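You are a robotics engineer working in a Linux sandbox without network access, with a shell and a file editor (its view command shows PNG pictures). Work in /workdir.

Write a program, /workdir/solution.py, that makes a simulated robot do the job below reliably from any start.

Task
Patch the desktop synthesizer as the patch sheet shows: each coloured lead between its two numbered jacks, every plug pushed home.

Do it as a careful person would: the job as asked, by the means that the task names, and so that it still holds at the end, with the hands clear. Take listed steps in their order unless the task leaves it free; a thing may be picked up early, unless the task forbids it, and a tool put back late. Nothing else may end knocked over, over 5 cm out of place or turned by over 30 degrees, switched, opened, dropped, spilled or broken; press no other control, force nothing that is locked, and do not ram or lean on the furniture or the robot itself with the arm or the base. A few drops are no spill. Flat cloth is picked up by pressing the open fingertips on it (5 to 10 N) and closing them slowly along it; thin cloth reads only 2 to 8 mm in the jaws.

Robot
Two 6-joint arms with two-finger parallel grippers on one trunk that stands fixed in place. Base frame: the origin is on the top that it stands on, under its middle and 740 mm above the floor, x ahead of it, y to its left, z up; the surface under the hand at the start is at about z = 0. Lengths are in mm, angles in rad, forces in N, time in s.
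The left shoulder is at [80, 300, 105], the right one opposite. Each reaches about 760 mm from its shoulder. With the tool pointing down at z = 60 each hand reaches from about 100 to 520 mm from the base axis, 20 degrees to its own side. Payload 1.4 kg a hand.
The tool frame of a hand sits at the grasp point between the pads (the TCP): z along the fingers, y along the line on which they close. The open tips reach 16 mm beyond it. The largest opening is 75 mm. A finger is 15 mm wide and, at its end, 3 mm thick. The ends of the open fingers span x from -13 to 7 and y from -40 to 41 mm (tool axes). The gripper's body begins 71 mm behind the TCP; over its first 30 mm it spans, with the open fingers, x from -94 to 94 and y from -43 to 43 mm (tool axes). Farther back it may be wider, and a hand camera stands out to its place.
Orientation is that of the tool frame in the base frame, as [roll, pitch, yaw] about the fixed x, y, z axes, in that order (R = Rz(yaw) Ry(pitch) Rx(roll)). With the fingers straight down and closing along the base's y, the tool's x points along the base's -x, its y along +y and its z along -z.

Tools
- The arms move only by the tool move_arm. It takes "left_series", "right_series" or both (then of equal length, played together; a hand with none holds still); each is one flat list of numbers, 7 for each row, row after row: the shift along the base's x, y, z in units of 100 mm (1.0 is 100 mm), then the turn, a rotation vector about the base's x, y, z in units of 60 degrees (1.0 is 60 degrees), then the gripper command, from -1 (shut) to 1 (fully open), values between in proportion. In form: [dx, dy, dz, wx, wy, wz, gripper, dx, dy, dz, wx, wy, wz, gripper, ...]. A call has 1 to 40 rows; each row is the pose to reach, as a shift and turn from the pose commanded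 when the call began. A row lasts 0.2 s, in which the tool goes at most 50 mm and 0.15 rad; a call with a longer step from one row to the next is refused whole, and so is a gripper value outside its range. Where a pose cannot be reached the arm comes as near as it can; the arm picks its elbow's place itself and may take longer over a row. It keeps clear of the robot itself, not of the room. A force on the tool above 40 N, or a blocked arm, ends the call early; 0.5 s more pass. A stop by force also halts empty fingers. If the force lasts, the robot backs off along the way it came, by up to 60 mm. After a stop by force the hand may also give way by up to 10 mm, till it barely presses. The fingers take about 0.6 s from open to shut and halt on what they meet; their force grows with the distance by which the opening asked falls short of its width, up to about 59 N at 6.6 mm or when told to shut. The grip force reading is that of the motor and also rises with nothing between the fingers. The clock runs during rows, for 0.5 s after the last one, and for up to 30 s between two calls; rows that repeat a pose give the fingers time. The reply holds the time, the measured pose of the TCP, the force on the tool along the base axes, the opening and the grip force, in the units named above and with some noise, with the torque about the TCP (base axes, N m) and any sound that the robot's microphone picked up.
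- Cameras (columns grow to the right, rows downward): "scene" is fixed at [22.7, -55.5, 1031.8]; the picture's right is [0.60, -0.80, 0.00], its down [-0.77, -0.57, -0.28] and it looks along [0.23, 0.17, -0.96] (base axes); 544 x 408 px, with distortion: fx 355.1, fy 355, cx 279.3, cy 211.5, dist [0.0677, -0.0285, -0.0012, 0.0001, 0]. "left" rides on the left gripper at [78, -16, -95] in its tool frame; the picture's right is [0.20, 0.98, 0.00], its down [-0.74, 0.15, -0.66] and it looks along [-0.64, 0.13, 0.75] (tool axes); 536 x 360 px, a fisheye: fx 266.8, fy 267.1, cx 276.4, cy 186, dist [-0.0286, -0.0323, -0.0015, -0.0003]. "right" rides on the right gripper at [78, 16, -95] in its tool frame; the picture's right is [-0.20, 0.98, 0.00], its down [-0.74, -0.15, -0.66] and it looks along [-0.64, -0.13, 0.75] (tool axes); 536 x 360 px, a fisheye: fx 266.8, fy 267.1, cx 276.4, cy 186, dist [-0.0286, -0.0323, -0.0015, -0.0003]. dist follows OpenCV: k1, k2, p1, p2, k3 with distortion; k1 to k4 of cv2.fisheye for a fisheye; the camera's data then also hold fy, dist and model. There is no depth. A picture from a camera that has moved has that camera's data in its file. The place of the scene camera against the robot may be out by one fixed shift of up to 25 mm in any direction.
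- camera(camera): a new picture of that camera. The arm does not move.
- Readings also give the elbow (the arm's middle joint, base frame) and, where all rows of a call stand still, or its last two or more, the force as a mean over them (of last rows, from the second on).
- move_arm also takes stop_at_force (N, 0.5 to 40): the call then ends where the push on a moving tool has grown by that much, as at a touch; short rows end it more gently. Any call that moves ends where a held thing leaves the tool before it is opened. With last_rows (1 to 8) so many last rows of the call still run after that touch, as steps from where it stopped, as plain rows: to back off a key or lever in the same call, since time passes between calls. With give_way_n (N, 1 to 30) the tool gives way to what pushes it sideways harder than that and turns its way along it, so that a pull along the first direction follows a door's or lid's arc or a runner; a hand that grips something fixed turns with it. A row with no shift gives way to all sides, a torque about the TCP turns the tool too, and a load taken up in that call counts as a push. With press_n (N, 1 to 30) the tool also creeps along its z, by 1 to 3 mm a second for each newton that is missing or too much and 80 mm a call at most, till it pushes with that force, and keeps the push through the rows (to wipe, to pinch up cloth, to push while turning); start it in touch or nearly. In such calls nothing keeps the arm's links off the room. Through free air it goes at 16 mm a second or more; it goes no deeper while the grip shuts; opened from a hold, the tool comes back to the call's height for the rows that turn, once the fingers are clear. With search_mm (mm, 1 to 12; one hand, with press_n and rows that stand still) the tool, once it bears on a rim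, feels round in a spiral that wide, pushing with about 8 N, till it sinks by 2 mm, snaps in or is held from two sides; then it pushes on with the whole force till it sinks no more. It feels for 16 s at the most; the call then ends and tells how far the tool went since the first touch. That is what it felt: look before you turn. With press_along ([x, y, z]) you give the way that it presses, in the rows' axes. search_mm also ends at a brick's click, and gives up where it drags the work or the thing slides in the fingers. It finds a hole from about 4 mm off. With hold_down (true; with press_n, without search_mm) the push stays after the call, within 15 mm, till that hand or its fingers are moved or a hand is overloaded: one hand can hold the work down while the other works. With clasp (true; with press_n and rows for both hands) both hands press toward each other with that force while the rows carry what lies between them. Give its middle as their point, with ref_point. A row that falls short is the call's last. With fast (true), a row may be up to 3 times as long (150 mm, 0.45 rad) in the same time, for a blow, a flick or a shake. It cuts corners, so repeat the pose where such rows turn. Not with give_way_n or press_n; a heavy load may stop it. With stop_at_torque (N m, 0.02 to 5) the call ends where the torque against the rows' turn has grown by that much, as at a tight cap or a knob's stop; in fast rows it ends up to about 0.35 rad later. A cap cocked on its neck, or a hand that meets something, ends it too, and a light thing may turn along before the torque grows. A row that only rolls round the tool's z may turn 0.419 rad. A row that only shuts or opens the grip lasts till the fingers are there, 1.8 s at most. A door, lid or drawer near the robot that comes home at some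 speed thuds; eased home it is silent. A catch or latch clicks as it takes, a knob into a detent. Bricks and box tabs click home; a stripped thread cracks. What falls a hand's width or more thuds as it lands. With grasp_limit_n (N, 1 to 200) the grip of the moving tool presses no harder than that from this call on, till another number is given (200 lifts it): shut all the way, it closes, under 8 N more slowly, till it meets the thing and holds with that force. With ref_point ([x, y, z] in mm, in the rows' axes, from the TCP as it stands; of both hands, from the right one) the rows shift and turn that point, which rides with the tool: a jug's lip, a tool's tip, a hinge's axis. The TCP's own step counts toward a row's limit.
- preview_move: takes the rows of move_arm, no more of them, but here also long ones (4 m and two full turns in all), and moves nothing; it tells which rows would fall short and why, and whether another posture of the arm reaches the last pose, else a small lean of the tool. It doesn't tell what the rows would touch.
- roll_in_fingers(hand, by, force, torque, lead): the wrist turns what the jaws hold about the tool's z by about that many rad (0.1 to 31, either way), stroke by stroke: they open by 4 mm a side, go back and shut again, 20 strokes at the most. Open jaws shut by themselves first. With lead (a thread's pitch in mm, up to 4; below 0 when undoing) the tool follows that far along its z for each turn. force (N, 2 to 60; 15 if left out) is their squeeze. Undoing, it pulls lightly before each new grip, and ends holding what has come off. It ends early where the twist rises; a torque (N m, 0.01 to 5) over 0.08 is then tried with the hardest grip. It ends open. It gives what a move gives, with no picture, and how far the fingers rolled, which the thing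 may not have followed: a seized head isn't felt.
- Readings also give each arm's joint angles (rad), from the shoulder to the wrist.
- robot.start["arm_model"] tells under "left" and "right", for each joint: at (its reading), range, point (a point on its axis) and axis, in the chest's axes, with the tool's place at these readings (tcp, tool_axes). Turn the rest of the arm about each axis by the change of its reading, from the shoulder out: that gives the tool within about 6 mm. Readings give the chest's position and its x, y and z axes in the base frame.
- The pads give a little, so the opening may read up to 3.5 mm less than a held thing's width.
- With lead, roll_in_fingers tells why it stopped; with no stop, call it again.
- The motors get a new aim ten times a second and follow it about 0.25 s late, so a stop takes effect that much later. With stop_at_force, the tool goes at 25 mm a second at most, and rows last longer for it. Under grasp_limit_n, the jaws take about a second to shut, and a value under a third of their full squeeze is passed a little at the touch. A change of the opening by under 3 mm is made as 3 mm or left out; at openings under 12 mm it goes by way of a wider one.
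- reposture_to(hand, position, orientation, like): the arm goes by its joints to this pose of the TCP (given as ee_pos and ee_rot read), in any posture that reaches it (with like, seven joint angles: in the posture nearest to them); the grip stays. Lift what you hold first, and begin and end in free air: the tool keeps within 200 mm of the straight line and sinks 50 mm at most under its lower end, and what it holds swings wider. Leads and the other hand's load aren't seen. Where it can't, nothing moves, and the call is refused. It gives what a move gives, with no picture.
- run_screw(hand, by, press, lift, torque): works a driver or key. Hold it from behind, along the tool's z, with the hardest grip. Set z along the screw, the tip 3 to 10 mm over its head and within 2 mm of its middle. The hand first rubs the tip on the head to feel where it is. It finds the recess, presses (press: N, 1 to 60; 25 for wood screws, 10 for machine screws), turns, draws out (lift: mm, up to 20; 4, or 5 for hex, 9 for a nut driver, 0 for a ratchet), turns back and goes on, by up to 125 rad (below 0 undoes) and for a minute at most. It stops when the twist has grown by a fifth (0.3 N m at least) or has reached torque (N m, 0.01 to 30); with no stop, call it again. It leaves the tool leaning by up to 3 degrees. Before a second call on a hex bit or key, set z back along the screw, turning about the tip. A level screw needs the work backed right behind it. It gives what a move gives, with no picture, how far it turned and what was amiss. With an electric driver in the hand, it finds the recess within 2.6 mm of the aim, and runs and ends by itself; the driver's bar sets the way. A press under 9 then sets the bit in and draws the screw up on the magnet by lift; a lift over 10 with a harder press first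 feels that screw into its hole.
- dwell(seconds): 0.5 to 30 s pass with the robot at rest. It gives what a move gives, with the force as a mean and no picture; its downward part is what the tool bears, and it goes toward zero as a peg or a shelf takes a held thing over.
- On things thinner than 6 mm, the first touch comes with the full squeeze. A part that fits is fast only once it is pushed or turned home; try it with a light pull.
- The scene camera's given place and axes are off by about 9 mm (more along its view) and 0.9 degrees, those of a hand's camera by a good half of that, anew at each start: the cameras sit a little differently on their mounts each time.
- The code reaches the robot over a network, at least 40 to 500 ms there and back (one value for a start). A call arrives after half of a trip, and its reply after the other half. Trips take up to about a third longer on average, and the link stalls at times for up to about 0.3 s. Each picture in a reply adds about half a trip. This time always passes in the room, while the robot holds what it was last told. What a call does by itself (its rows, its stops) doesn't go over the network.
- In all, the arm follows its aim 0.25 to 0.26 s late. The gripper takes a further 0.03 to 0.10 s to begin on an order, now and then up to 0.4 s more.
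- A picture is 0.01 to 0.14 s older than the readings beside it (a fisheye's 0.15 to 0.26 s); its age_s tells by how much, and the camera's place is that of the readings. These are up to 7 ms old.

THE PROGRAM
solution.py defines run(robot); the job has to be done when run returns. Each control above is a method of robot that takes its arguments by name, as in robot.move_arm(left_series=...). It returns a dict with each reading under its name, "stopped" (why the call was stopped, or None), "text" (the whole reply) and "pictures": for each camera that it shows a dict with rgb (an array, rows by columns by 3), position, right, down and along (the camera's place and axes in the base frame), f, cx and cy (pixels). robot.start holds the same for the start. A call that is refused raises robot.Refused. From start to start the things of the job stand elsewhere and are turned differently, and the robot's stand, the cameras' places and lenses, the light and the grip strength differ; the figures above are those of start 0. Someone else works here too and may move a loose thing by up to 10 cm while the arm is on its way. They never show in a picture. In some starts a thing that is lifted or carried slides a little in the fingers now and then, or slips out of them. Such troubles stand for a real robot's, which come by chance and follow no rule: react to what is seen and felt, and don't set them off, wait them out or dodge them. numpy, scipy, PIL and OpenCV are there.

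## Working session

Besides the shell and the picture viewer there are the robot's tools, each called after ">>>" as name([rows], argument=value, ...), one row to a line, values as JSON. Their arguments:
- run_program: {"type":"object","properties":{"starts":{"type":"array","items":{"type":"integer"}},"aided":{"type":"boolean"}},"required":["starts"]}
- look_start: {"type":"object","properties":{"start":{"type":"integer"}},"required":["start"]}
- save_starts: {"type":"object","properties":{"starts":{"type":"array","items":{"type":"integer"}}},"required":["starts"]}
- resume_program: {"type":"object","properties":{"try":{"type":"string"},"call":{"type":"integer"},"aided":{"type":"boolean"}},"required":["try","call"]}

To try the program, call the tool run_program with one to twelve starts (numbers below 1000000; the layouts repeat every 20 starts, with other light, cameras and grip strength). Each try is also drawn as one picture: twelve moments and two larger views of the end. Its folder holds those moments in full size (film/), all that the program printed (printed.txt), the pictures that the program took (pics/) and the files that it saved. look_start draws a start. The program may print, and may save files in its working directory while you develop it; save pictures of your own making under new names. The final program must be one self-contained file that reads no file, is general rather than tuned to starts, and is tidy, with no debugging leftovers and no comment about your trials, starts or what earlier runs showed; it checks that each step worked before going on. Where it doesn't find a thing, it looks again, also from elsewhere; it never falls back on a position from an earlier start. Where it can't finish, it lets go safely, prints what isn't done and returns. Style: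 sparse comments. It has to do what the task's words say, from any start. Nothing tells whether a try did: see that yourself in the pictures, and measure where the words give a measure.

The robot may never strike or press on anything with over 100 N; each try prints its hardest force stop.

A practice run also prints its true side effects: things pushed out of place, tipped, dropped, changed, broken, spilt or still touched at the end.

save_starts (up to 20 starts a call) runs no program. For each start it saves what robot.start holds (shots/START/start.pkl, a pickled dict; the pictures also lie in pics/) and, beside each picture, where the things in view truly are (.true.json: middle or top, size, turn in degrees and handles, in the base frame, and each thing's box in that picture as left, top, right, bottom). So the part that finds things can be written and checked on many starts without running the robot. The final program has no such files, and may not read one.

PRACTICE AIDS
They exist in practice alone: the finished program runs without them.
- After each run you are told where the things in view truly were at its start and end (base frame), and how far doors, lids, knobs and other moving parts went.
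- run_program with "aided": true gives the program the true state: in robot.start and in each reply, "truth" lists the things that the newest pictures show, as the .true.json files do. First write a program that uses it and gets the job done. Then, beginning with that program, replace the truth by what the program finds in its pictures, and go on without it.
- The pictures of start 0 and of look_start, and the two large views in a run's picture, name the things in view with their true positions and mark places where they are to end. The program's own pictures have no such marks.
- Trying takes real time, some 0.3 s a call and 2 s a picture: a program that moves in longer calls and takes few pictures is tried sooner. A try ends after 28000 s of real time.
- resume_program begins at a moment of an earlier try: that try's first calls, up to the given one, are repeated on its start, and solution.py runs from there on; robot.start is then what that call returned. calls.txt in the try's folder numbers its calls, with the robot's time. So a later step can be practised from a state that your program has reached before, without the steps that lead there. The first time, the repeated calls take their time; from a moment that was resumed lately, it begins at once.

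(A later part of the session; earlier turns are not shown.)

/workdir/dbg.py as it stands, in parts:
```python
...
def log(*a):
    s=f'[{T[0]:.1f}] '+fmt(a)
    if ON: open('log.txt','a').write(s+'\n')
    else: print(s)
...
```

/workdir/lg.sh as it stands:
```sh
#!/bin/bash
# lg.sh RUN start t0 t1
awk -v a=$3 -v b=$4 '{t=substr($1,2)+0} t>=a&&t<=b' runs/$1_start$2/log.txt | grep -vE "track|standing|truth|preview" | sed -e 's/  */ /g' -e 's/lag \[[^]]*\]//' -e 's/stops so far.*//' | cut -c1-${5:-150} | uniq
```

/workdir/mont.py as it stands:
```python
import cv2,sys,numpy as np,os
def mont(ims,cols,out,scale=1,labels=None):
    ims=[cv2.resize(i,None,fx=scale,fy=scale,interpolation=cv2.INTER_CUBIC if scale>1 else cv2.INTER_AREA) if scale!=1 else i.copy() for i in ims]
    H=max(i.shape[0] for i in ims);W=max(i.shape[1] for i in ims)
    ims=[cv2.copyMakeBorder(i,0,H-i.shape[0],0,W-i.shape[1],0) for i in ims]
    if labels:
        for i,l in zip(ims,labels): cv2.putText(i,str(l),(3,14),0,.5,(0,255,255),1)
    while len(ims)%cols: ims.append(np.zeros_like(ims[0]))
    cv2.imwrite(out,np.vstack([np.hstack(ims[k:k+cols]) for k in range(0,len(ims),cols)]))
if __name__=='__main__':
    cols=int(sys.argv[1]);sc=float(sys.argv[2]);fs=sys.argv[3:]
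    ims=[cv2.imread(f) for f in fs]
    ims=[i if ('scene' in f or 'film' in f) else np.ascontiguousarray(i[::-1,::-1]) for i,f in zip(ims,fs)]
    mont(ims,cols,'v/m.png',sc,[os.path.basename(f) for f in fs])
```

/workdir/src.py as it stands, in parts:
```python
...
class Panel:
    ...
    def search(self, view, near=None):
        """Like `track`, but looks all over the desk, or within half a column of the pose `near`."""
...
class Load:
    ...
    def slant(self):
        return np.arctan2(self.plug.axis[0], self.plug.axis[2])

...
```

```bash
cd /workdir; ./lg.sh 025 98 225 440 150 | grep -vE "  plug|plug (green|blue)" | grep -E "PICK|IN |near|shut|again|arc|seated|snap|pic .* (seek|near|proud|let)|stance|carry" | cut -c1-120; cat pk.py | head -20
```

```text
[225.3] pic 38 l seek
[225.3] PICK green 10 [-51.1 309.1 -34.8] -2 2
[229.4] pic 39 l near
[231.7] pic 40 l near
[231.7] near [223.7 303.3 15.6] -1 -5 0.97 3
[237.9] shut [-1.5 -1. 2.2] 12.60
[239.7] stance [16. 35.9 29. ] 0.00
[239.7] carry 1 55.00
[249.6] stance [16. 37.6 29. ] 0.00
[268.0] pic 46 l arc
[268.0] arc [-1.8 0.2 39.4] proud 22.00 lead -1.00
[273.9] mv l [238.3 99.7 77.1]  F [ 0.8 -1.8 18.6] w 12.90 heard: snap
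[275.3] pic 47 l let
[275.3] seated 0.00
[284.1] IN green 10 True
[287.1] pic 48 l seek
[287.1] PICK green 5 [ 22. 243.2 -34.5] -33 2
[291.4] pic 49 l near
[293.6] pic 50 l near
[293.6] near [286.7 234.4 20. ] -30 4 0.95 5
[300.3] shut [ -6.1 -12.2 1.9] 12.90
[302.0] stance [16. 44. 29.] 0.28
[302.0] carry 4 55.00
[314.0] stance [16. 44. 29.] 0.77
[332.3] pic 56 l arc
[332.3] arc [-5. 0. 41.4] proud 24.00 lead -1.00
[334.9] pic 57 l arc
[334.9] arc [-5.9 -0.4 35.5] proud 18.50 lead -1.12
[347.3] pic 58 l arc
[347.3] arc [-5.6 -0. 24. ] proud 19.00 lead -1.00
[359.6] pic 59 l arc
[359.6] arc [-4.9 0.4 17. ] proud 19.50 lead -1.00
[378.9] IN green 5 False
[378.9] stance [ 8. 23. 23.] 2.70
[383.7] pic 60 l proud
[383.7] again 24.50
[389.3] pic 61 l arc
[389.3] arc [ 3.9 0.7 42.8] proud 22.50 lead -0.30
[396.7] mv l [295.3 -26.2 82.9]  F [ 0.1 -2.3 3. ] w 12.90 heard: snap 
[397.9] pic 62 l let
[397.9] seated 0.50
[406.7] IN green 5 True
[413.4] pic 64 r seek
[413.4] PICK orange 14 [ -50.5 -237.9 -34.6] 0 0
[417.7] pic 65 r near
[419.9] pic 66 r near
[419.9] near [ 219.4 -233.5 15.4] -1 0 0.92 6
[426.7] shut [-0.8 -0.2 0.6] 12.90
[428.4] stance [-16. 36.6 29. ] 0.00
[428.4] carry 1 55.00
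[438.1] stance [-16. 38.1 29. ] 0.00
# pk.py RUN cols scale [crop=..] [nomark] start:idx,idx,a-b ...
import sys,subprocess,pickle,glob,numpy as np,cv2
from mont import mont
run=sys.argv[1]; cols=int(sys.argv[2]); sc=float(sys.argv[3]); sel=sys.argv[4:]
crop=[list(map(int,a[5:].split(','))) for a in sel if a.startswith('crop=')]; nomark='nomark' in sel
ims=[];lab=[]
for a in [a for a in sel if ':' in a]:
    st,idx=a.split(':'); rd=f'runs/{run}_start{st}'; M={}
    try:
        f=open(rd+'/marks.pkl','rb')
        while True:
            n,p,c=pickle.load(f); M.setdefault(n,[]).append((p,c))
    except Exception: pass
    for i in [j for t in idx.split(',') for j in (range(int(t.split('-')[0]),int(t.split('-')[1])+1) if '-' in t else [int(t)])]:
        d=pickle.load(open(f'{rd}/d/{i:03d}.pkl','rb')); im=np.ascontiguousarray(d['pic']['rgb'][:,:,::-1]); H,W=im.shape[:2]; hand=d['side']!='scene'
        if hand: im=np.ascontiguousarray(im[::-1,::-1])
        x0,y0,x1,y1=crop[0] if crop and hand else (0,0,W,H) if hand else (120,60,460,330)
        k=sc if hand or not crop else sc*(crop[0][3]-crop[0][1])/270
        im=cv2.resize(im[y0:y1,x0:x1],None,fx=k,fy=k,interpolation=cv2.INTER_CUBIC if k>1 else cv2.INTER_AREA)
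        for p,c in ([] if nomark else M.get(i,[])):
```

```bash
cd /workdir; ./lg.sh 025 91 476.5 492 150; grep -A1 "IN orange 7" runs/025_start91/log.txt | tail -1 | cut -c1-50;  grep "truth" runs/025_start91/log.txt | python -c "
import sys,re
for l in sys.stdin: print(l[:8], re.findall(r\"\('ora', \[[^]]*\], \d+\)\",l))"; python pk.py 025 3 1.6 crop=150,60,390,260 nomark 91:79-84
```

```text
[477.5] mv r [ 297.5 -150. 62.3]  F [-0.5 0.1 20.9] w 12.80
[477.5] push 18 [-4.1 -2. 7.5] [-0.5 0.1 20.9]
[479.1] mv r [ 296.9 -151.6 60.9]  F [-1. -0.9 26.9] w 12.80
[479.1] push 23 [-4.7 -3.6 6.1] [-1. -0.9 26.9]
[480.8] mv r [ 295.7 -150.6 60.7]  F [ 1.7 0.4 29. ] w 12.80 heard: snap
[480.8] push 28 [-5.9 -2.6 5.9] [ 1.7 0.4 29. ]
[482.2] mv r [ 302.1 -149.1 68.3]  F [-3.3 -1.5 3.7] w 12.80
[482.2] pic 82 r let
[482.2] seated 1.50
[484.7] mv r [ 301.8 -147.4 68.6]  F [-3.1 -1.6 2.7] w 25.80
[486.5] mv r [ 289.8 -152.5 97.2]  F [ 0.8 -1.7 -1.8] w 25.80
[488.3] mv r [ 260.3 -165.2 164.2]  F [ 0.5 -1.4 -1.1] w 25.80
[490.3] mv r [ 178.4 -147.2 210.9]  F [-0.3 -1.8 -2.5] w 25.80
[490.3] IN orange 7 True
[490.3] pic 83 s orange
[490.3]    pic 83 s orange
[218.4]  ["('ora', [210.0, -285.0, 15.0], 90)", "('ora', [285.0, -311.0, 15.0], 90)"]
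[341.4]  ["('ora', [210.0, -285.0, 15.0], 90)", "('ora', [285.0, -311.0, 15.0], 90)"]
[490.3]  ["('ora', [243.0, -111.0, 56.0], 0)", "('ora', [297.0, -153.0, 58.0], 0)"]
[614.2]  ["('ora', [243.0, -111.0, 56.0], 0)", "('ora', [297.0, -153.0, 58.0], 0)"]
[731.2]  ["('ora', [243.0, -111.0, 56.0], 0)", "('ora', [297.0, -153.0, 58.0], 0)"]
[857.0]  ["('ora', [243.0, -111.0, 56.0], 0)", "('ora', [297.0, -153.0, 58.0], 0)"]
[980.9]  ["('ora', [243.0, -111.0, 56.0], 0)", "('ora', [297.0, -153.0, 58.0], 0)"]
[1010.1] ["('ora', [243.0, -111.0, 56.0], 0)", "('ora', [297.0, -153.0, 58.0], 0)"]
```

View /workdir/v/m.png

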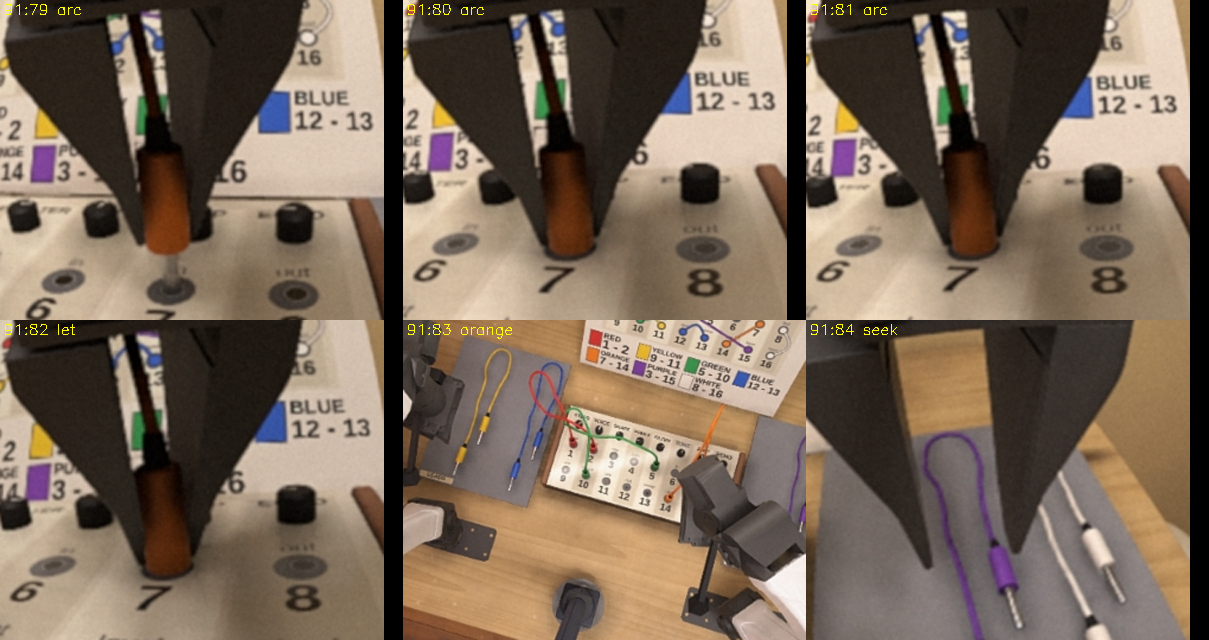

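```bash
cd /workdir; cat > cl.py <<'E'
import re,glob,sys,numpy as np
rows=[]
for run in sys.argv[1:]:
  for f in sorted(glob.glob(f'runs/{run}_start*/log.txt')):
    cur=None
    for l in open(f):
        m=re.search(r'PICK (\w+) (\d+)',l)
        if m: name=m.group(1)[:3]+m.group(2)
        m=re.search(r'held slant.*grip \[([^\]]*)\]',l)
        if m: g=np.array(m.group(1).split(),float)
        if 'again' in l: g=np.array([-.5,0,10]); name+='*'
        m=re.search(r' arc \[([^\]]*)\] proud ([-\d.]+)',l)
        if m:
            a=np.array(m.group(1).split(),float); p=float(m.group(2)); ext=(16-g[2])*.875+(7-g[0])*.485; last=(a[2]-p-ext,p,a[0],a[2]-p)
            if cur: cur['seq'].append(f'{p:.0f}/{last[0]:.0f}')
        m=re.search(r' push (\d+) \[([^\]]*)\]',l)
        if m:
            if cur is None: cur=dict(n=f[-10:-8]+name,c=last,k=0,seq=[],stop=''); rows.append(cur)
            cur['k']+=1
        if cur and 'passed its limit' in l: cur['stop']+='S'
        if cur and 'left the tool' in l: cur['stop']+='L'
        m=re.search(r'seated (\S+)',l)
        if m and cur: cur['seated']=m.group(1)
        if ' IN ' in l or 'SETBACK' in l:
            if cur: cur['end']=l.split()[-1]
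            cur=None
c=np.array([r['c'][0] for r in rows]); print(len(c),np.percentile(c,[0,2,5,10,25,50,75,95,100]).round(1))
for r in sorted(rows,key=lambda r:r['c'][0]):
    if r['c'][0]<3 or r['k']>5 or r['stop'] or r.get('end')!='True': print(r['n'],'clr %.1f proud %.0f ahead %.0f h %.0f'%r['c'],'k',r['k'],r['seq'],r['stop'],r.get('seated'),r.get('end'))
E
python cl.py 024 025
```

```text
332 [-2.2  1.4  4.   5.3  6.7  8.3  9.5 11.7 22.5]
91ora7 clr -2.2 proud 19 ahead -2 h 12 k 15 ['2/-3', '2/-3']  1.50 True
94gre5 clr -1.8 proud 20 ahead -7 h 7 k 3 [] S None True
80yel11 clr -1.1 proud 24 ahead -4 h 11 k 9 ['24/-1', '24/-2', '24/-3', '24/-5', '23/-5', '23/-5', '23/-6', '23/-8']  None False
88blu13 clr -0.3 proud 22 ahead -4 h 12 k 5 []  0.50 True
96red2 clr -0.2 proud 22 ahead -1 h 8 k 3 []  1.00 True
82ora14 clr 1.2 proud 20 ahead -4 h 11 k 3 []  0.00 True
80blu13 clr 1.3 proud 22 ahead 2 h 14 k 3 []  0.00 True
95blu13 clr 1.5 proud 20 ahead -6 h 15 k 8 ['11/1']  0.50 True
92blu13 clr 2.2 proud 20 ahead -3 h 13 k 4 []  0.50 True
84yel11 clr 2.6 proud 21 ahead -6 h 15 k 3 []  0.50 True
84red2 clr 2.7 proud 21 ahead -7 h 11 k 4 []  0.50 True
93blu13 clr 3.0 proud 22 ahead -0 h 16 k 2 []  0.50 True
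98gre5 clr 3.1 proud 18 ahead -6 h 17 k 15 ['19/-9', '20/-16']  None False
86pur3 clr 4.6 proud 22 ahead -2 h 14 k 4 [] S 0.50 True
89gre5* clr 5.0 proud 23 ahead -0 h 14 k 7 ['21/5'] S 0.00 True
75gre5 clr 8.3 proud 23 ahead -2 h 16 k 7 ['22/8']  0.50 True
98gre5* clr 11.4 proud 22 ahead 4 h 20 k 3 [] S 0.50 True
95ora7 clr 11.6 proud 20 ahead -6 h 20 k 3 [] S 0.00 True
88gre5 clr 13.0 proud 20 ahead -7 h 21 k 2 [] S None True
```

```bash
cd /workdir; grep -E "PICK|IN |SETB|pic .* s " runs/025_start98/log.txt | awk '{t=substr($1,2)+0} t>280&&t<920' | uniq -f1 | sed 's/  */ /g' | cut -c1-80 | tr '\n' ';'; ./lg.sh 025 98 772 812 120 | grep -E "mv|carry|pic" | head -20
```

```text
[284.1] IN green 10 True;[287.1] PICK green 5 [ 22. 243.2 -34.5] -33 2;[378.9] IN green 5 False;[406.7] IN green 5 True;[406.7] pic 63 s green;[413.4] PICK orange 14 [ -50.5 -237.9 -34.6] 0 0;[476.5] IN orange 14 True;[479.7] PICK orange 7 [ 16.3 -260.8 -33.4] 39 -5;[538.9] IN orange 7 True;[538.9] pic 84 s orange;[542.1] PICK purple 15 [ -49.3 -309.7 -35.8] 0 0;[597.3] IN purple 15 True;[600.2] PICK purple 3 [ 6.9 -317.1 -34.3] 56 0;[667.5] IN purple 3 True;[667.5] pic 106 s purple;[671.7] PICK white 8 [ -51.1 -380.1 -34.4] 0 0;[727.9] IN white 8 True;[730.5] PICK white 16 [ 21.6 -396.2 -34.2] 68 0;[789.1] IN white 16 True;[789.1] pic 128 s white;[794.2] PICK blue 12 [-64.6 234.9 -35.7] -17 0;[856.0] IN blue 12 True;[882.8] SETBACK blue 13 its plug was not found;[882.8] pic 146 s setback;[915.2] SETBACK blue 13 its plug was not found;[915.2] pic 153 s setback;[918.1] pic 154 s blue;[773.4] mv r [ 239.8 -142.5 100.3]  F [ 0.7 -0.7 -2.2] w 13.70 
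[773.4] pic 125 r arc
[775.5] mv r [ 235.5 -141.9 95.9]  F [ 2.5 -0.5 1.9] w 13.70 
[775.5] pic 126 r arc
[777.2] mv r [ 235.5 -141.9 96.1]  F [3.1 2.2 2.5] w 12.90 
[778.5] mv r [ 236.8 -142.5 87.7]  F [-1.1 3. 9.7] w 12.90 
[779.8] mv r [ 236. -143. 75.4]  F [ 0.3 1.5 10.9] w 12.90 heard: snap 
[780.9] mv r [ 237.6 -142.1 76.4]  F [0.2 0.3 0.7] w 12.90 
[780.9] pic 127 r let
[783.0] mv r [ 237.1 -141.9 76.1]  F [ 0.9 1. -0.6] w 25.90 
[784.9] mv r [ 226.3 -138.4 107.2]  F [ 0.2 -1.2 -2. ] w 25.90 
[786.8] mv r [ 193.5 -130.4 171.1]  F [ 0.5 -2.1 -3.2] w 25.90 
[789.1] mv r [ 175.4 -143.6 210. ]  F [-1.5 1.9 -1.4] w 25.90 
[789.1] pic 128 s white
[792.5] mv r [ 221.4 -367.7 148.6]  F [1.2 0.6 2.3] w 25.90 
[794.2] mv l [221. 297.3 153.2]  F [2.5 1.6 2.6] w 25.90 
[794.2] pic 129 l seek
[798.3] mv l [242.7 314.7 81.1]  F [-1.9 -0.8 -0.4] w 25.90 
[798.3] pic 130 l near
[800.7] mv l [220.5 243.6 56.9]  F [ 3.3 0.8 -0.1] w 25.90 
```

```bash
cd /workdir; python pk.py 025 4 0.72 nomark 98:38,48,50,51,63,129,131,132,133,140-146 >/dev/null
```

```text
(no output)
```

View /workdir/v/m.png

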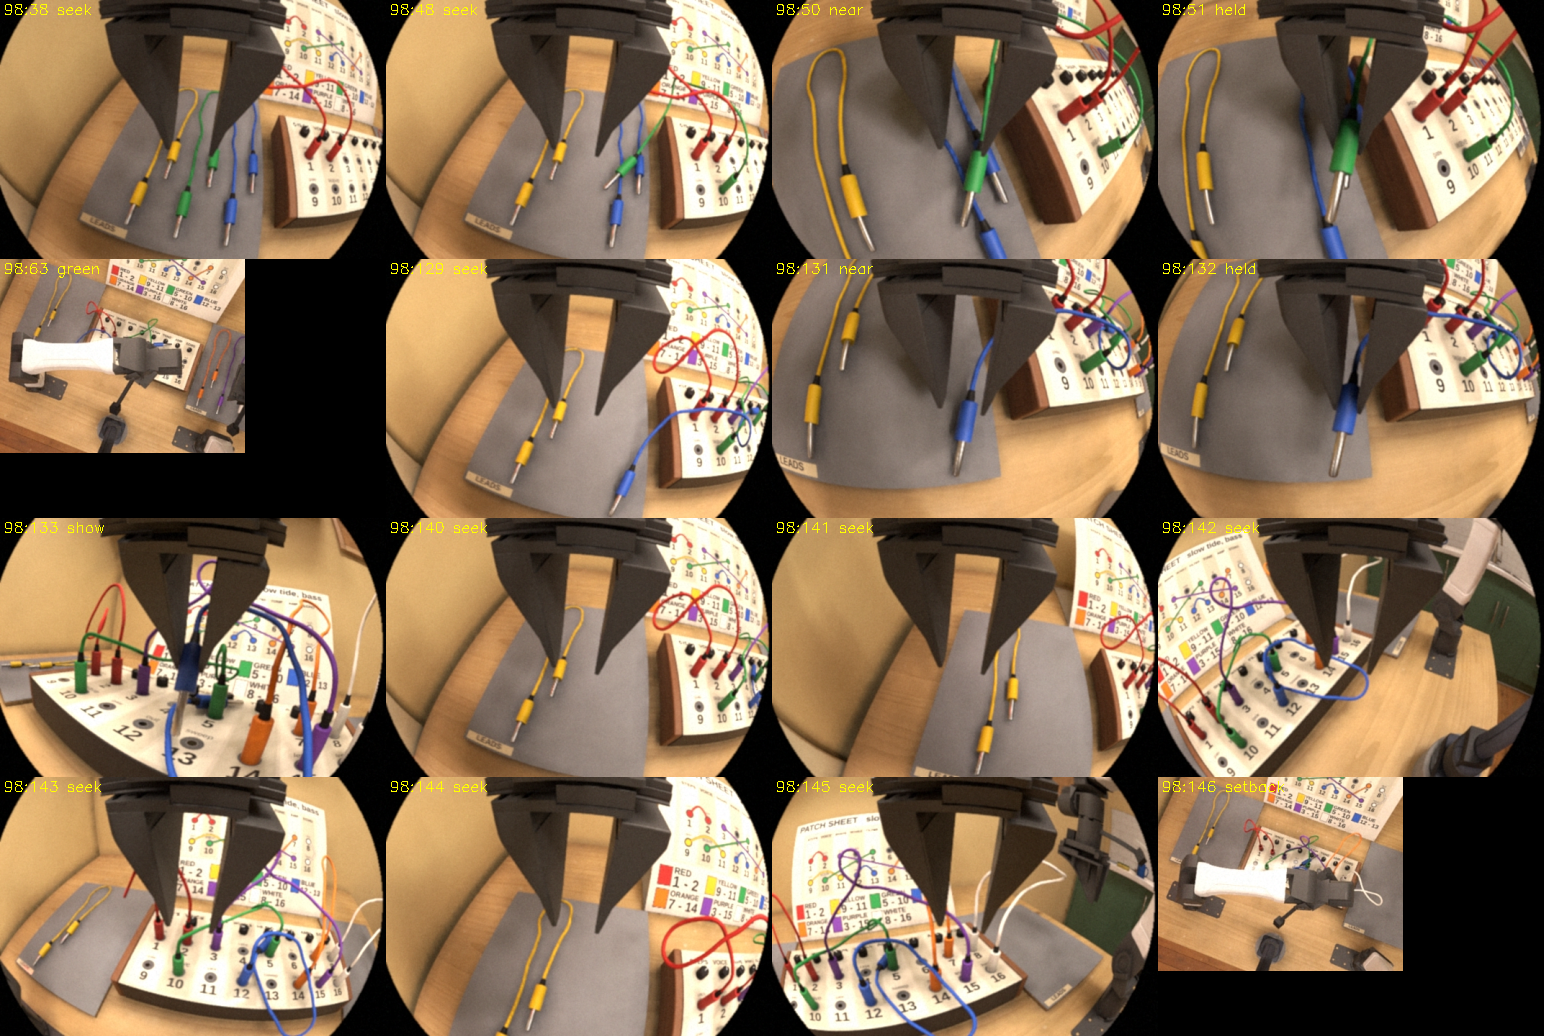

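```bash
cd /workdir; python - <<'E'
import re,glob,collections,numpy as np
T=collections.defaultdict(list)
for run in ('022','024','025'):
  for f in sorted(glob.glob(f'runs/{run}_start*/log.txt')):
    done=set(); views=[]
    for l in open(f):
        if re.search(r'pic \d+ \w seek',l): views.append([])
        elif re.search(r'pic \d+ \w (near|mat|held|show)',l): views=[]
        m=re.search(r' plug (\w+) \[([^\]]*)\] (\S+) (\S+) (\S+)',l)
        if m and views and float(m.group(5))>0.7 and 'taken' not in l: views[-1].append(m.group(1))
        m=re.search(r'PICK (\w+) (\d+) \[([^\]]*)\]',l)
        if m:
            c=m.group(1)
            if c not in done:
                p=np.array(m.group(3).split(),float); T[c].append(('R' if p[0]>-15 else 'F')+''.join(str(v.count(c)) for v in views))
            done.add(c); views=[]
for c in T: print(c,dict(collections.Counter(T[c])))
E
sed -n '/^def spot_plugs/,/^def [a-z_]*(/p' p2_vision.py | head -50
```

```text
red {'R2': 36}
orange {'R2': 6, 'F2': 30}
green {'R2': 33, 'F2': 2, 'F1': 1}
purple {'F2': 36}
white {'R3': 4, 'F2': 13, 'F3': 11, 'R2': 2, 'F4': 6}
blue {'R2': 34, 'F1': 2}
yellow {'R2': 30, 'R1': 1, 'R0000000000000000000000000000000000002': 1}
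def spot_plugs(view, colour, floor):
    """Plugs of this colour that seem to lie about, best first.

    `floor` gives the height at which lines of sight through some points end, or NaN where they are of no use.
    """
    middle = np.r_[(view.eye + 90 * view.pose[:3, 2])[:2], 15]
    steps = np.arange(-260.0, 260)
    points = middle + grid(steps, steps)
    heights = floor(points)
    image = view.colours(points)
    mask = (likeness(image, colour) > 0.5) & view.sees(points) & np.isfinite(heights)
    if colour == 'white':
        grey = cv2.blur(image.mean(-1), (3, 3))
        mask &= grey > 1.25 * cv2.morphologyEx(grey, cv2.MORPH_OPEN, np.ones((25, 25)))
    radius = cv2.distanceTransform(cv2.morphologyEx(np.uint8(mask), cv2.MORPH_CLOSE, np.ones((5, 5))), cv2.DIST_L2, 5)
    spots = (radius > 4) & (radius < 15) & (radius > ndimage.maximum_filter(radius, 9) - 0.3)
    centres = []
    for index in np.argsort(np.abs(radius[spots] - 8)):
        point = points[spots][index]
        if len(centres) < 20 and all(np.linalg.norm(point - other) > 11 for other, _ in centres):
            centres.append((point, heights[spots][index]))
    yaws, dips, shifts = (part.ravel() for part in np.meshgrid(
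        np.arange(0, 360, 10) * DEG, [0, 0.25, 0.7], [-9, -4.5, 0, 4.5, 9]))
    axes = unit(np.stack([np.cos(yaws), np.sin(yaws), -dips], -1))
    roughs = []
    for point, height in centres:
        fronts = rested(view.eye, point[None], axes, height) + (BARREL / 2 + shifts)[:, None] * axes
        scores = plug_scores([view], fronts, axes, colour, LYING, 3.5)[0] - 0.3 * dips
        roughs.append((Plug(fronts[scores.argmax()], axes[scores.argmax()], scores.max()), height))
    plugs = []
    for rough, height in sorted(roughs, key=lambda pair: -pair[0].score):
        if len(plugs) < 4 and all(np.linalg.norm(view.project(rough.middle) - view.project(plug.middle)) > 14
                                  for plug in plugs):
            plugs.append(fit_plug([view], rough, np.cross(UP, rough.axis), [3, 3, 6, 6, 6], colour, floor=height))
    return sorted(plugs, key=lambda plug: -plug.score)


def common_axis(sightings):
```

```bash
cd /workdir; python - <<'E'
import re,glob,collections,numpy as np
for run in ('022','024','025'):
  for f in sorted(glob.glob(f'runs/{run}_start*/log.txt')):
    done=set(); view=[]; out=[]
    for l in open(f):
        m=re.search(r'pic (\d+) \w seek',l)
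        if m: view=[]; n=m.group(1)
        m=re.search(r' plug (\w+) \[([^\]]*)\] (\S+) (\S+) (\S+)',l)
        if m: view.append((np.array(m.group(2).split(),float).round().astype(int).tolist(),int(m.group(3)),float(m.group(5))))
        m=re.search(r'PICK (\w+) (\d+) \[([^\]]*)\]',l)
        if m:
            c=m.group(1); p=np.array(m.group(3).split(),float)
            if c not in done and (len(view)<2 or view[1][2]<0.85 or (c=='white' and p[0]>-15)): print(f[-10:-8],n,c,'R' if p[0]>-15 else 'F',str(view[:3]).replace(' ',''))
            done.add(c)
E
```

```text
61 112 white R [([-50,-380,-36],0,0.97),([25,-406,-34],0,0.87),([75,-136,11],115,0.71)]
63 62 green R [([-51,309,-35],-1,1.0),([24,282,-36],-2,0.84)]
63 109 white R [([-50,-381,-36],0,0.92),([26,-408,-36],-1,0.89),([-51,-98,10],-159,0.78)]
64 76 green R [([-50,310,-36],0,0.99),([23,283,-33],0,0.8)]
65 124 white R [([-50,-380,-35],1,1.0),([26,-406,-35],-1,0.98),([69,-130,13],-93,0.78)]
66 60 green F [([-51,309,-35],-2,0.99),([24,282,-35],-1,0.71)]
66 155 yellow R [([164,339,-37],-1,0.96)]
68 111 white R [([-50,-380,-36],0,0.91),([23,-405,-36],-2,0.89),([51,-111,7],5,0.63)]
69 107 white R [([-50,-381,-38],0,0.94),([75,-131,12],125,0.84),([27,-408,-39],0,0.78)]
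70 139 white R [([-49,-382,-40],1,1.0),([28,-409,-41],1,0.95),([56,-102,2],11,0.7)]
75 113 white F [([-51,-380,-35],1,1.0),([25,-406,-35],0,0.84),([-56,-120,17],-163,0.82)]
79 133 blue F [([-50,250,-35],-1,0.98),([25,225,-34],1,0.6)]
83 60 orange F [([-50,-238,-35],-2,0.86),([25,-265,-34],-1,0.84)]
85 127 blue R [([-51,250,-34],-2,0.94),([22,225,-33],-1,0.81)]
86 60 green F [([-51,309,-34],-1,1.0),([23,283,-32],0,0.73)]
92 125 blue R [([-50,250,-33],0,0.98),([24,224,-33],0,0.84)]
93 38 green R [([-51,310,-35],0,1.0),([21,284,-32],2,0.78)]
93 60 orange F [([-54,-265,-36],-1,0.91),([20,-292,-34],0,0.84)]
93 81 purple F [([-54,-337,-37],0,1.0),([20,-360,-34],0,0.76)]
93 147 yellow R [([-49,368,-33],-8,0.99),([22,342,-31],3,0.78)]
98 38 green F [([-51,309,-35],-2,0.95),([22,283,-34],0,0.69)]
98 129 blue F [([-65,235,-36],-17,1.0)]
```

```bash
cd /workdir; ./lg.sh 025 94 272 328 210 | grep -vE "plug green|pic" | head -44; echo; ./lg.sh 025 88 290 312 200 | grep -vE "plug green|pic" | head -12; echo;  ./lg.sh 025 90 1092 1112 200 | grep -vE "plug yel|pic" | head -14
```

```text
[277.2] mv l [256.8 337.9 80.9]  F [ 0.9 -0.2 1.4] w 25.90
[279.6] mv l [195. 298.1 59.5]  F [2.2 0.8 1.1] w 25.90
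[279.6] near [185.9 288.9 14.2] -44 6 0.88 7
[279.6] grasp [60.6 4. 0. ]
[286.1] mv l [193.5 285.5 44.8]  F [ 2. -0.3 -0.6] w 25.90
[288.1] mv l [189.2 286. 33.6]  F [ 0.7 2.5 14.4] w 25.90
[289.7] mv l [183.7 290.2 35.1]  F [ 1.4 0.9 12.5] w 0.00
[289.7] shut [-8.9 5.7 7.8] 0.00
[289.7] SETBACK green 5 the grasp missed
[291.2] mv l [183.1 290.3 32. ]  F [0.5 1. 9. ] w 26.20
[293.4] mv l [182.6 289.7 150. ]  F [ 1.1 0.8 -1.6] w 25.90
[296.0] mv l [214.4 298.4 148.4]  F [-0.9 -0.8 -1.7] w 25.90
[296.0] PICK green 5 [-47. 262.7 -32.8] -35 7
[296.0] grasp [65.6 8. 0. ]
[296.0] beside [ 8.6 323. 37.3]
[299.9] mv l [275.6 322.1 87.7]  F [-4. 0.4 -1.1] w 25.90
[301.9] mv l [231.5 262. 64.9]  F [2.6 0.3 0.8] w 25.90
[301.9] near [216.8 260.5 16.2] -38 6 0.98 4
[301.9] grasp [68.9 4. 0. ]
[304.5] mv l [224.9 258.1 45.3]  F [ 2.1 0.4 -0.1] w 25.90
[306.5] mv l [224.4 255.9 35.8]  F [ 5. 0.5 18.5] w 25.90
[308.1] mv l [221.5 257. 33.4]  F [ 2.1 1.1 13.7] w 10.30
[308.1] shut [-2.4 1.1 5.5] 10.30
[308.1] SETBACK green 5 the grasp missed
[310.6] mv l [223. 259.8 39.5]  F [ 0.5 0.3 -0.3] w 25.90
[312.8] mv l [223. 259.2 150.9]  F [ 0.2 0.2 -1.8] w 25.90
[315.2] mv l [212.2 297.5 152. ]  F [ 1.9 -1.1 2.4] w 25.90
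[315.2] PICK green 5 [-50.4 261.2 -34.5] -36 4
[315.2] grasp [68.1 8. 0.9]
[315.2] beside [ 0.9 324.7 34.9]
[319.4] mv l [267.2 322.7 85.6]  F [-3.3 1.4 -0.3] w 25.90
[321.4] mv l [222.1 262.4 63.1]  F [3.3 0.7 0.4] w 25.90
[321.4] near [212.3 259.3 15.4] -37 5 0.96 5
[321.4] grasp [69.1 4. 0. ]
[324.0] mv l [215.4 260.5 45. ]  F [3.3 0.5 0.3] w 25.90
[326.0] mv l [214.2 267.5 27.8]  F [2. 3.3 8.9] w 25.70
[327.6] mv l [211.3 267.3 26.3]  F [2.2 2.3 7.1] w 12.70
[327.6] shut [-3.3 8.8 -0.7] 12.70

[290.5] mv l [250.7 337. 85.3]  F [-2.5 0.7 -0.5] w 26.00
[292.9] mv l [192.8 288.5 64.2]  F [ 3.7 -0.1 0.5] w 26.00
[292.9] near [185.5 293.8 16.4] -47 2 0.94 2
[292.9] grasp [64.9 4. 0.4]
[295.9] mv l [192.3 289.6 43.7]  F [-0.1 -1.3 1.9] w 26.00
[298.0] mv l [191.3 288.1 32.2]  F [ 2. 3.1 18. ] w 25.80
[299.7] mv l [187.9 284.4 31.6]  F [-0.9 1.1 17.3] w 12.40
[299.7] shut [-3. -4.5 5.9] 12.40
[301.4] mv l [188.7 285.6 70.9]  F [-1. -0.1 -2.2] w 12.40
[301.4] held slant 64.69 side 0.67 reach 22.05 grip [-1.5 -0.8 12.2] clear 0.84 trust 0.84
[301.4] stance [16. 36.7 29. ] 0.00
[301.4] carry 4 55.00

[1092.8] mv l [187.5 46.4 209.5]  F [ 1.1 -1.9 1.3] w 26.30
[1092.8] IN yellow 9 True
[1095.7] mv l [233.2 200.6 146.5]  F [-1.3 -1.6 1. ] w 26.30
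[1095.7] PICK yellow 11 [-69.7 350.2 -32.6] -53 1
[1095.7] grasp [64. 0. 0.]
[1095.7] beside [-125.2 299.2 36.7]
[1101.4] mv l [160.3 200.8 82.6]  F [0.2 1. 1.8] w 26.30
[1104.0] mv l [220.5 242.9 61.4]  F [-1.9 0.9 0.9] w 26.30
[1104.0] near [216.6 250.6 16.3] -62 17 0.93 2
[1104.0] grasp [61.7 0. 0. ]
[1107.2] mv l [218.4 246.1 55.4]  F [ 1.3 -2.9 1.5] w 26.30
[1109.2] mv l [218. 246.6 31.7]  F [-2.1 -0.3 2.4] w 26.30
[1111.0] mv l [217.3 246.6 31.1]  F [-0.8 -0.6 1.4] w 11.50
[1111.0] shut [ 0.2 -0.1 -5.3] 11.50
```

```bash
cd /workdir; sed -n 34,42p dbg.py; for s in 87 88 89 90 91 92 93 94 95 96 97; do python - $s <<'E'
import sys,pickle,glob,re
s=sys.argv[1]; L=open(f'runs/025_start{s}/log.txt').read()
print(s, re.findall(r'variant.*',L)[:1], re.findall(r'PICK blue 13 (.*)',L)[:1], re.findall(r'PICK green 5 (.*)',L)[:1])
E
done; grep -n "def start\|VARIANT" p*.py | head
```

```text
        t=r['truth']; t=t['things'] if isinstance(t,dict) else t
        log('   truth',[(x['name'][:3],x['centre'],x.get('tilt')) for x in t if 'plug' in x['name']])

def begin(robot):
    global VARIANT
    VARIANT=int(robot.start['pictures']['left']['rgb'][::7,::7].sum())%2; log('variant',VARIANT)
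def trace(e,S):
    import traceback
    if not isinstance(e,S): log('TRACE',traceback.format_exc())
87 [] ['[-64.1 215.6 -33.6] -13 5'] ['[-68.9 290.  -37.5] -49 0']
88 [] ['[-67.9 218.9 -26. ] -12 15'] ['[-71.8 290.7 -32.8] -49 3']
89 [] ['[-65.1 216.8 -33.8] -15 7'] ['[-64.7 292.3 -32.2] -51 4']
90 [] ['[-65.8 218.4 -33.8] -20 0'] ['[-66.8 282.3 -31.7] -42 2']
91 [] ['[-66.4 219.9 -33.9] -17 9'] ['[-65.4 293.1 -34.6] -46 0']
92 [] ['[-68.7 219.  -26.7] -20 11'] ['[-65.8 291.2 -31.3] -48 4']
93 [] ['[-64.5 215.7 -28.6] -19 12'] ['[-71.3 282.5 -28.1] -47 12']
94 [] ['[-78.3 224.1 -35.8] -8 2'] ['[-75.2 287.6 -36. ] 123 0']
95 [] ['[-63.7 212.2 -24. ] -13 17'] ['[-66.7 278.9 -31.6] -36 4']
96 [] ['[-63.8 215.2 -35.1] -14 0'] ['[-66.6 280.1 -27.8] -39 14']
97 [] ['[-63.7 217.  -34.1] -15 1'] ['[-67.4 292.7 -34.2] -44 0']
p3_job.py:480:        if dbg.VARIANT and x > 0: shift = arm.panel[:3, :3] @ [-30, np.sign(y) * (CHEEK + 132) - y, 0]  #D
```

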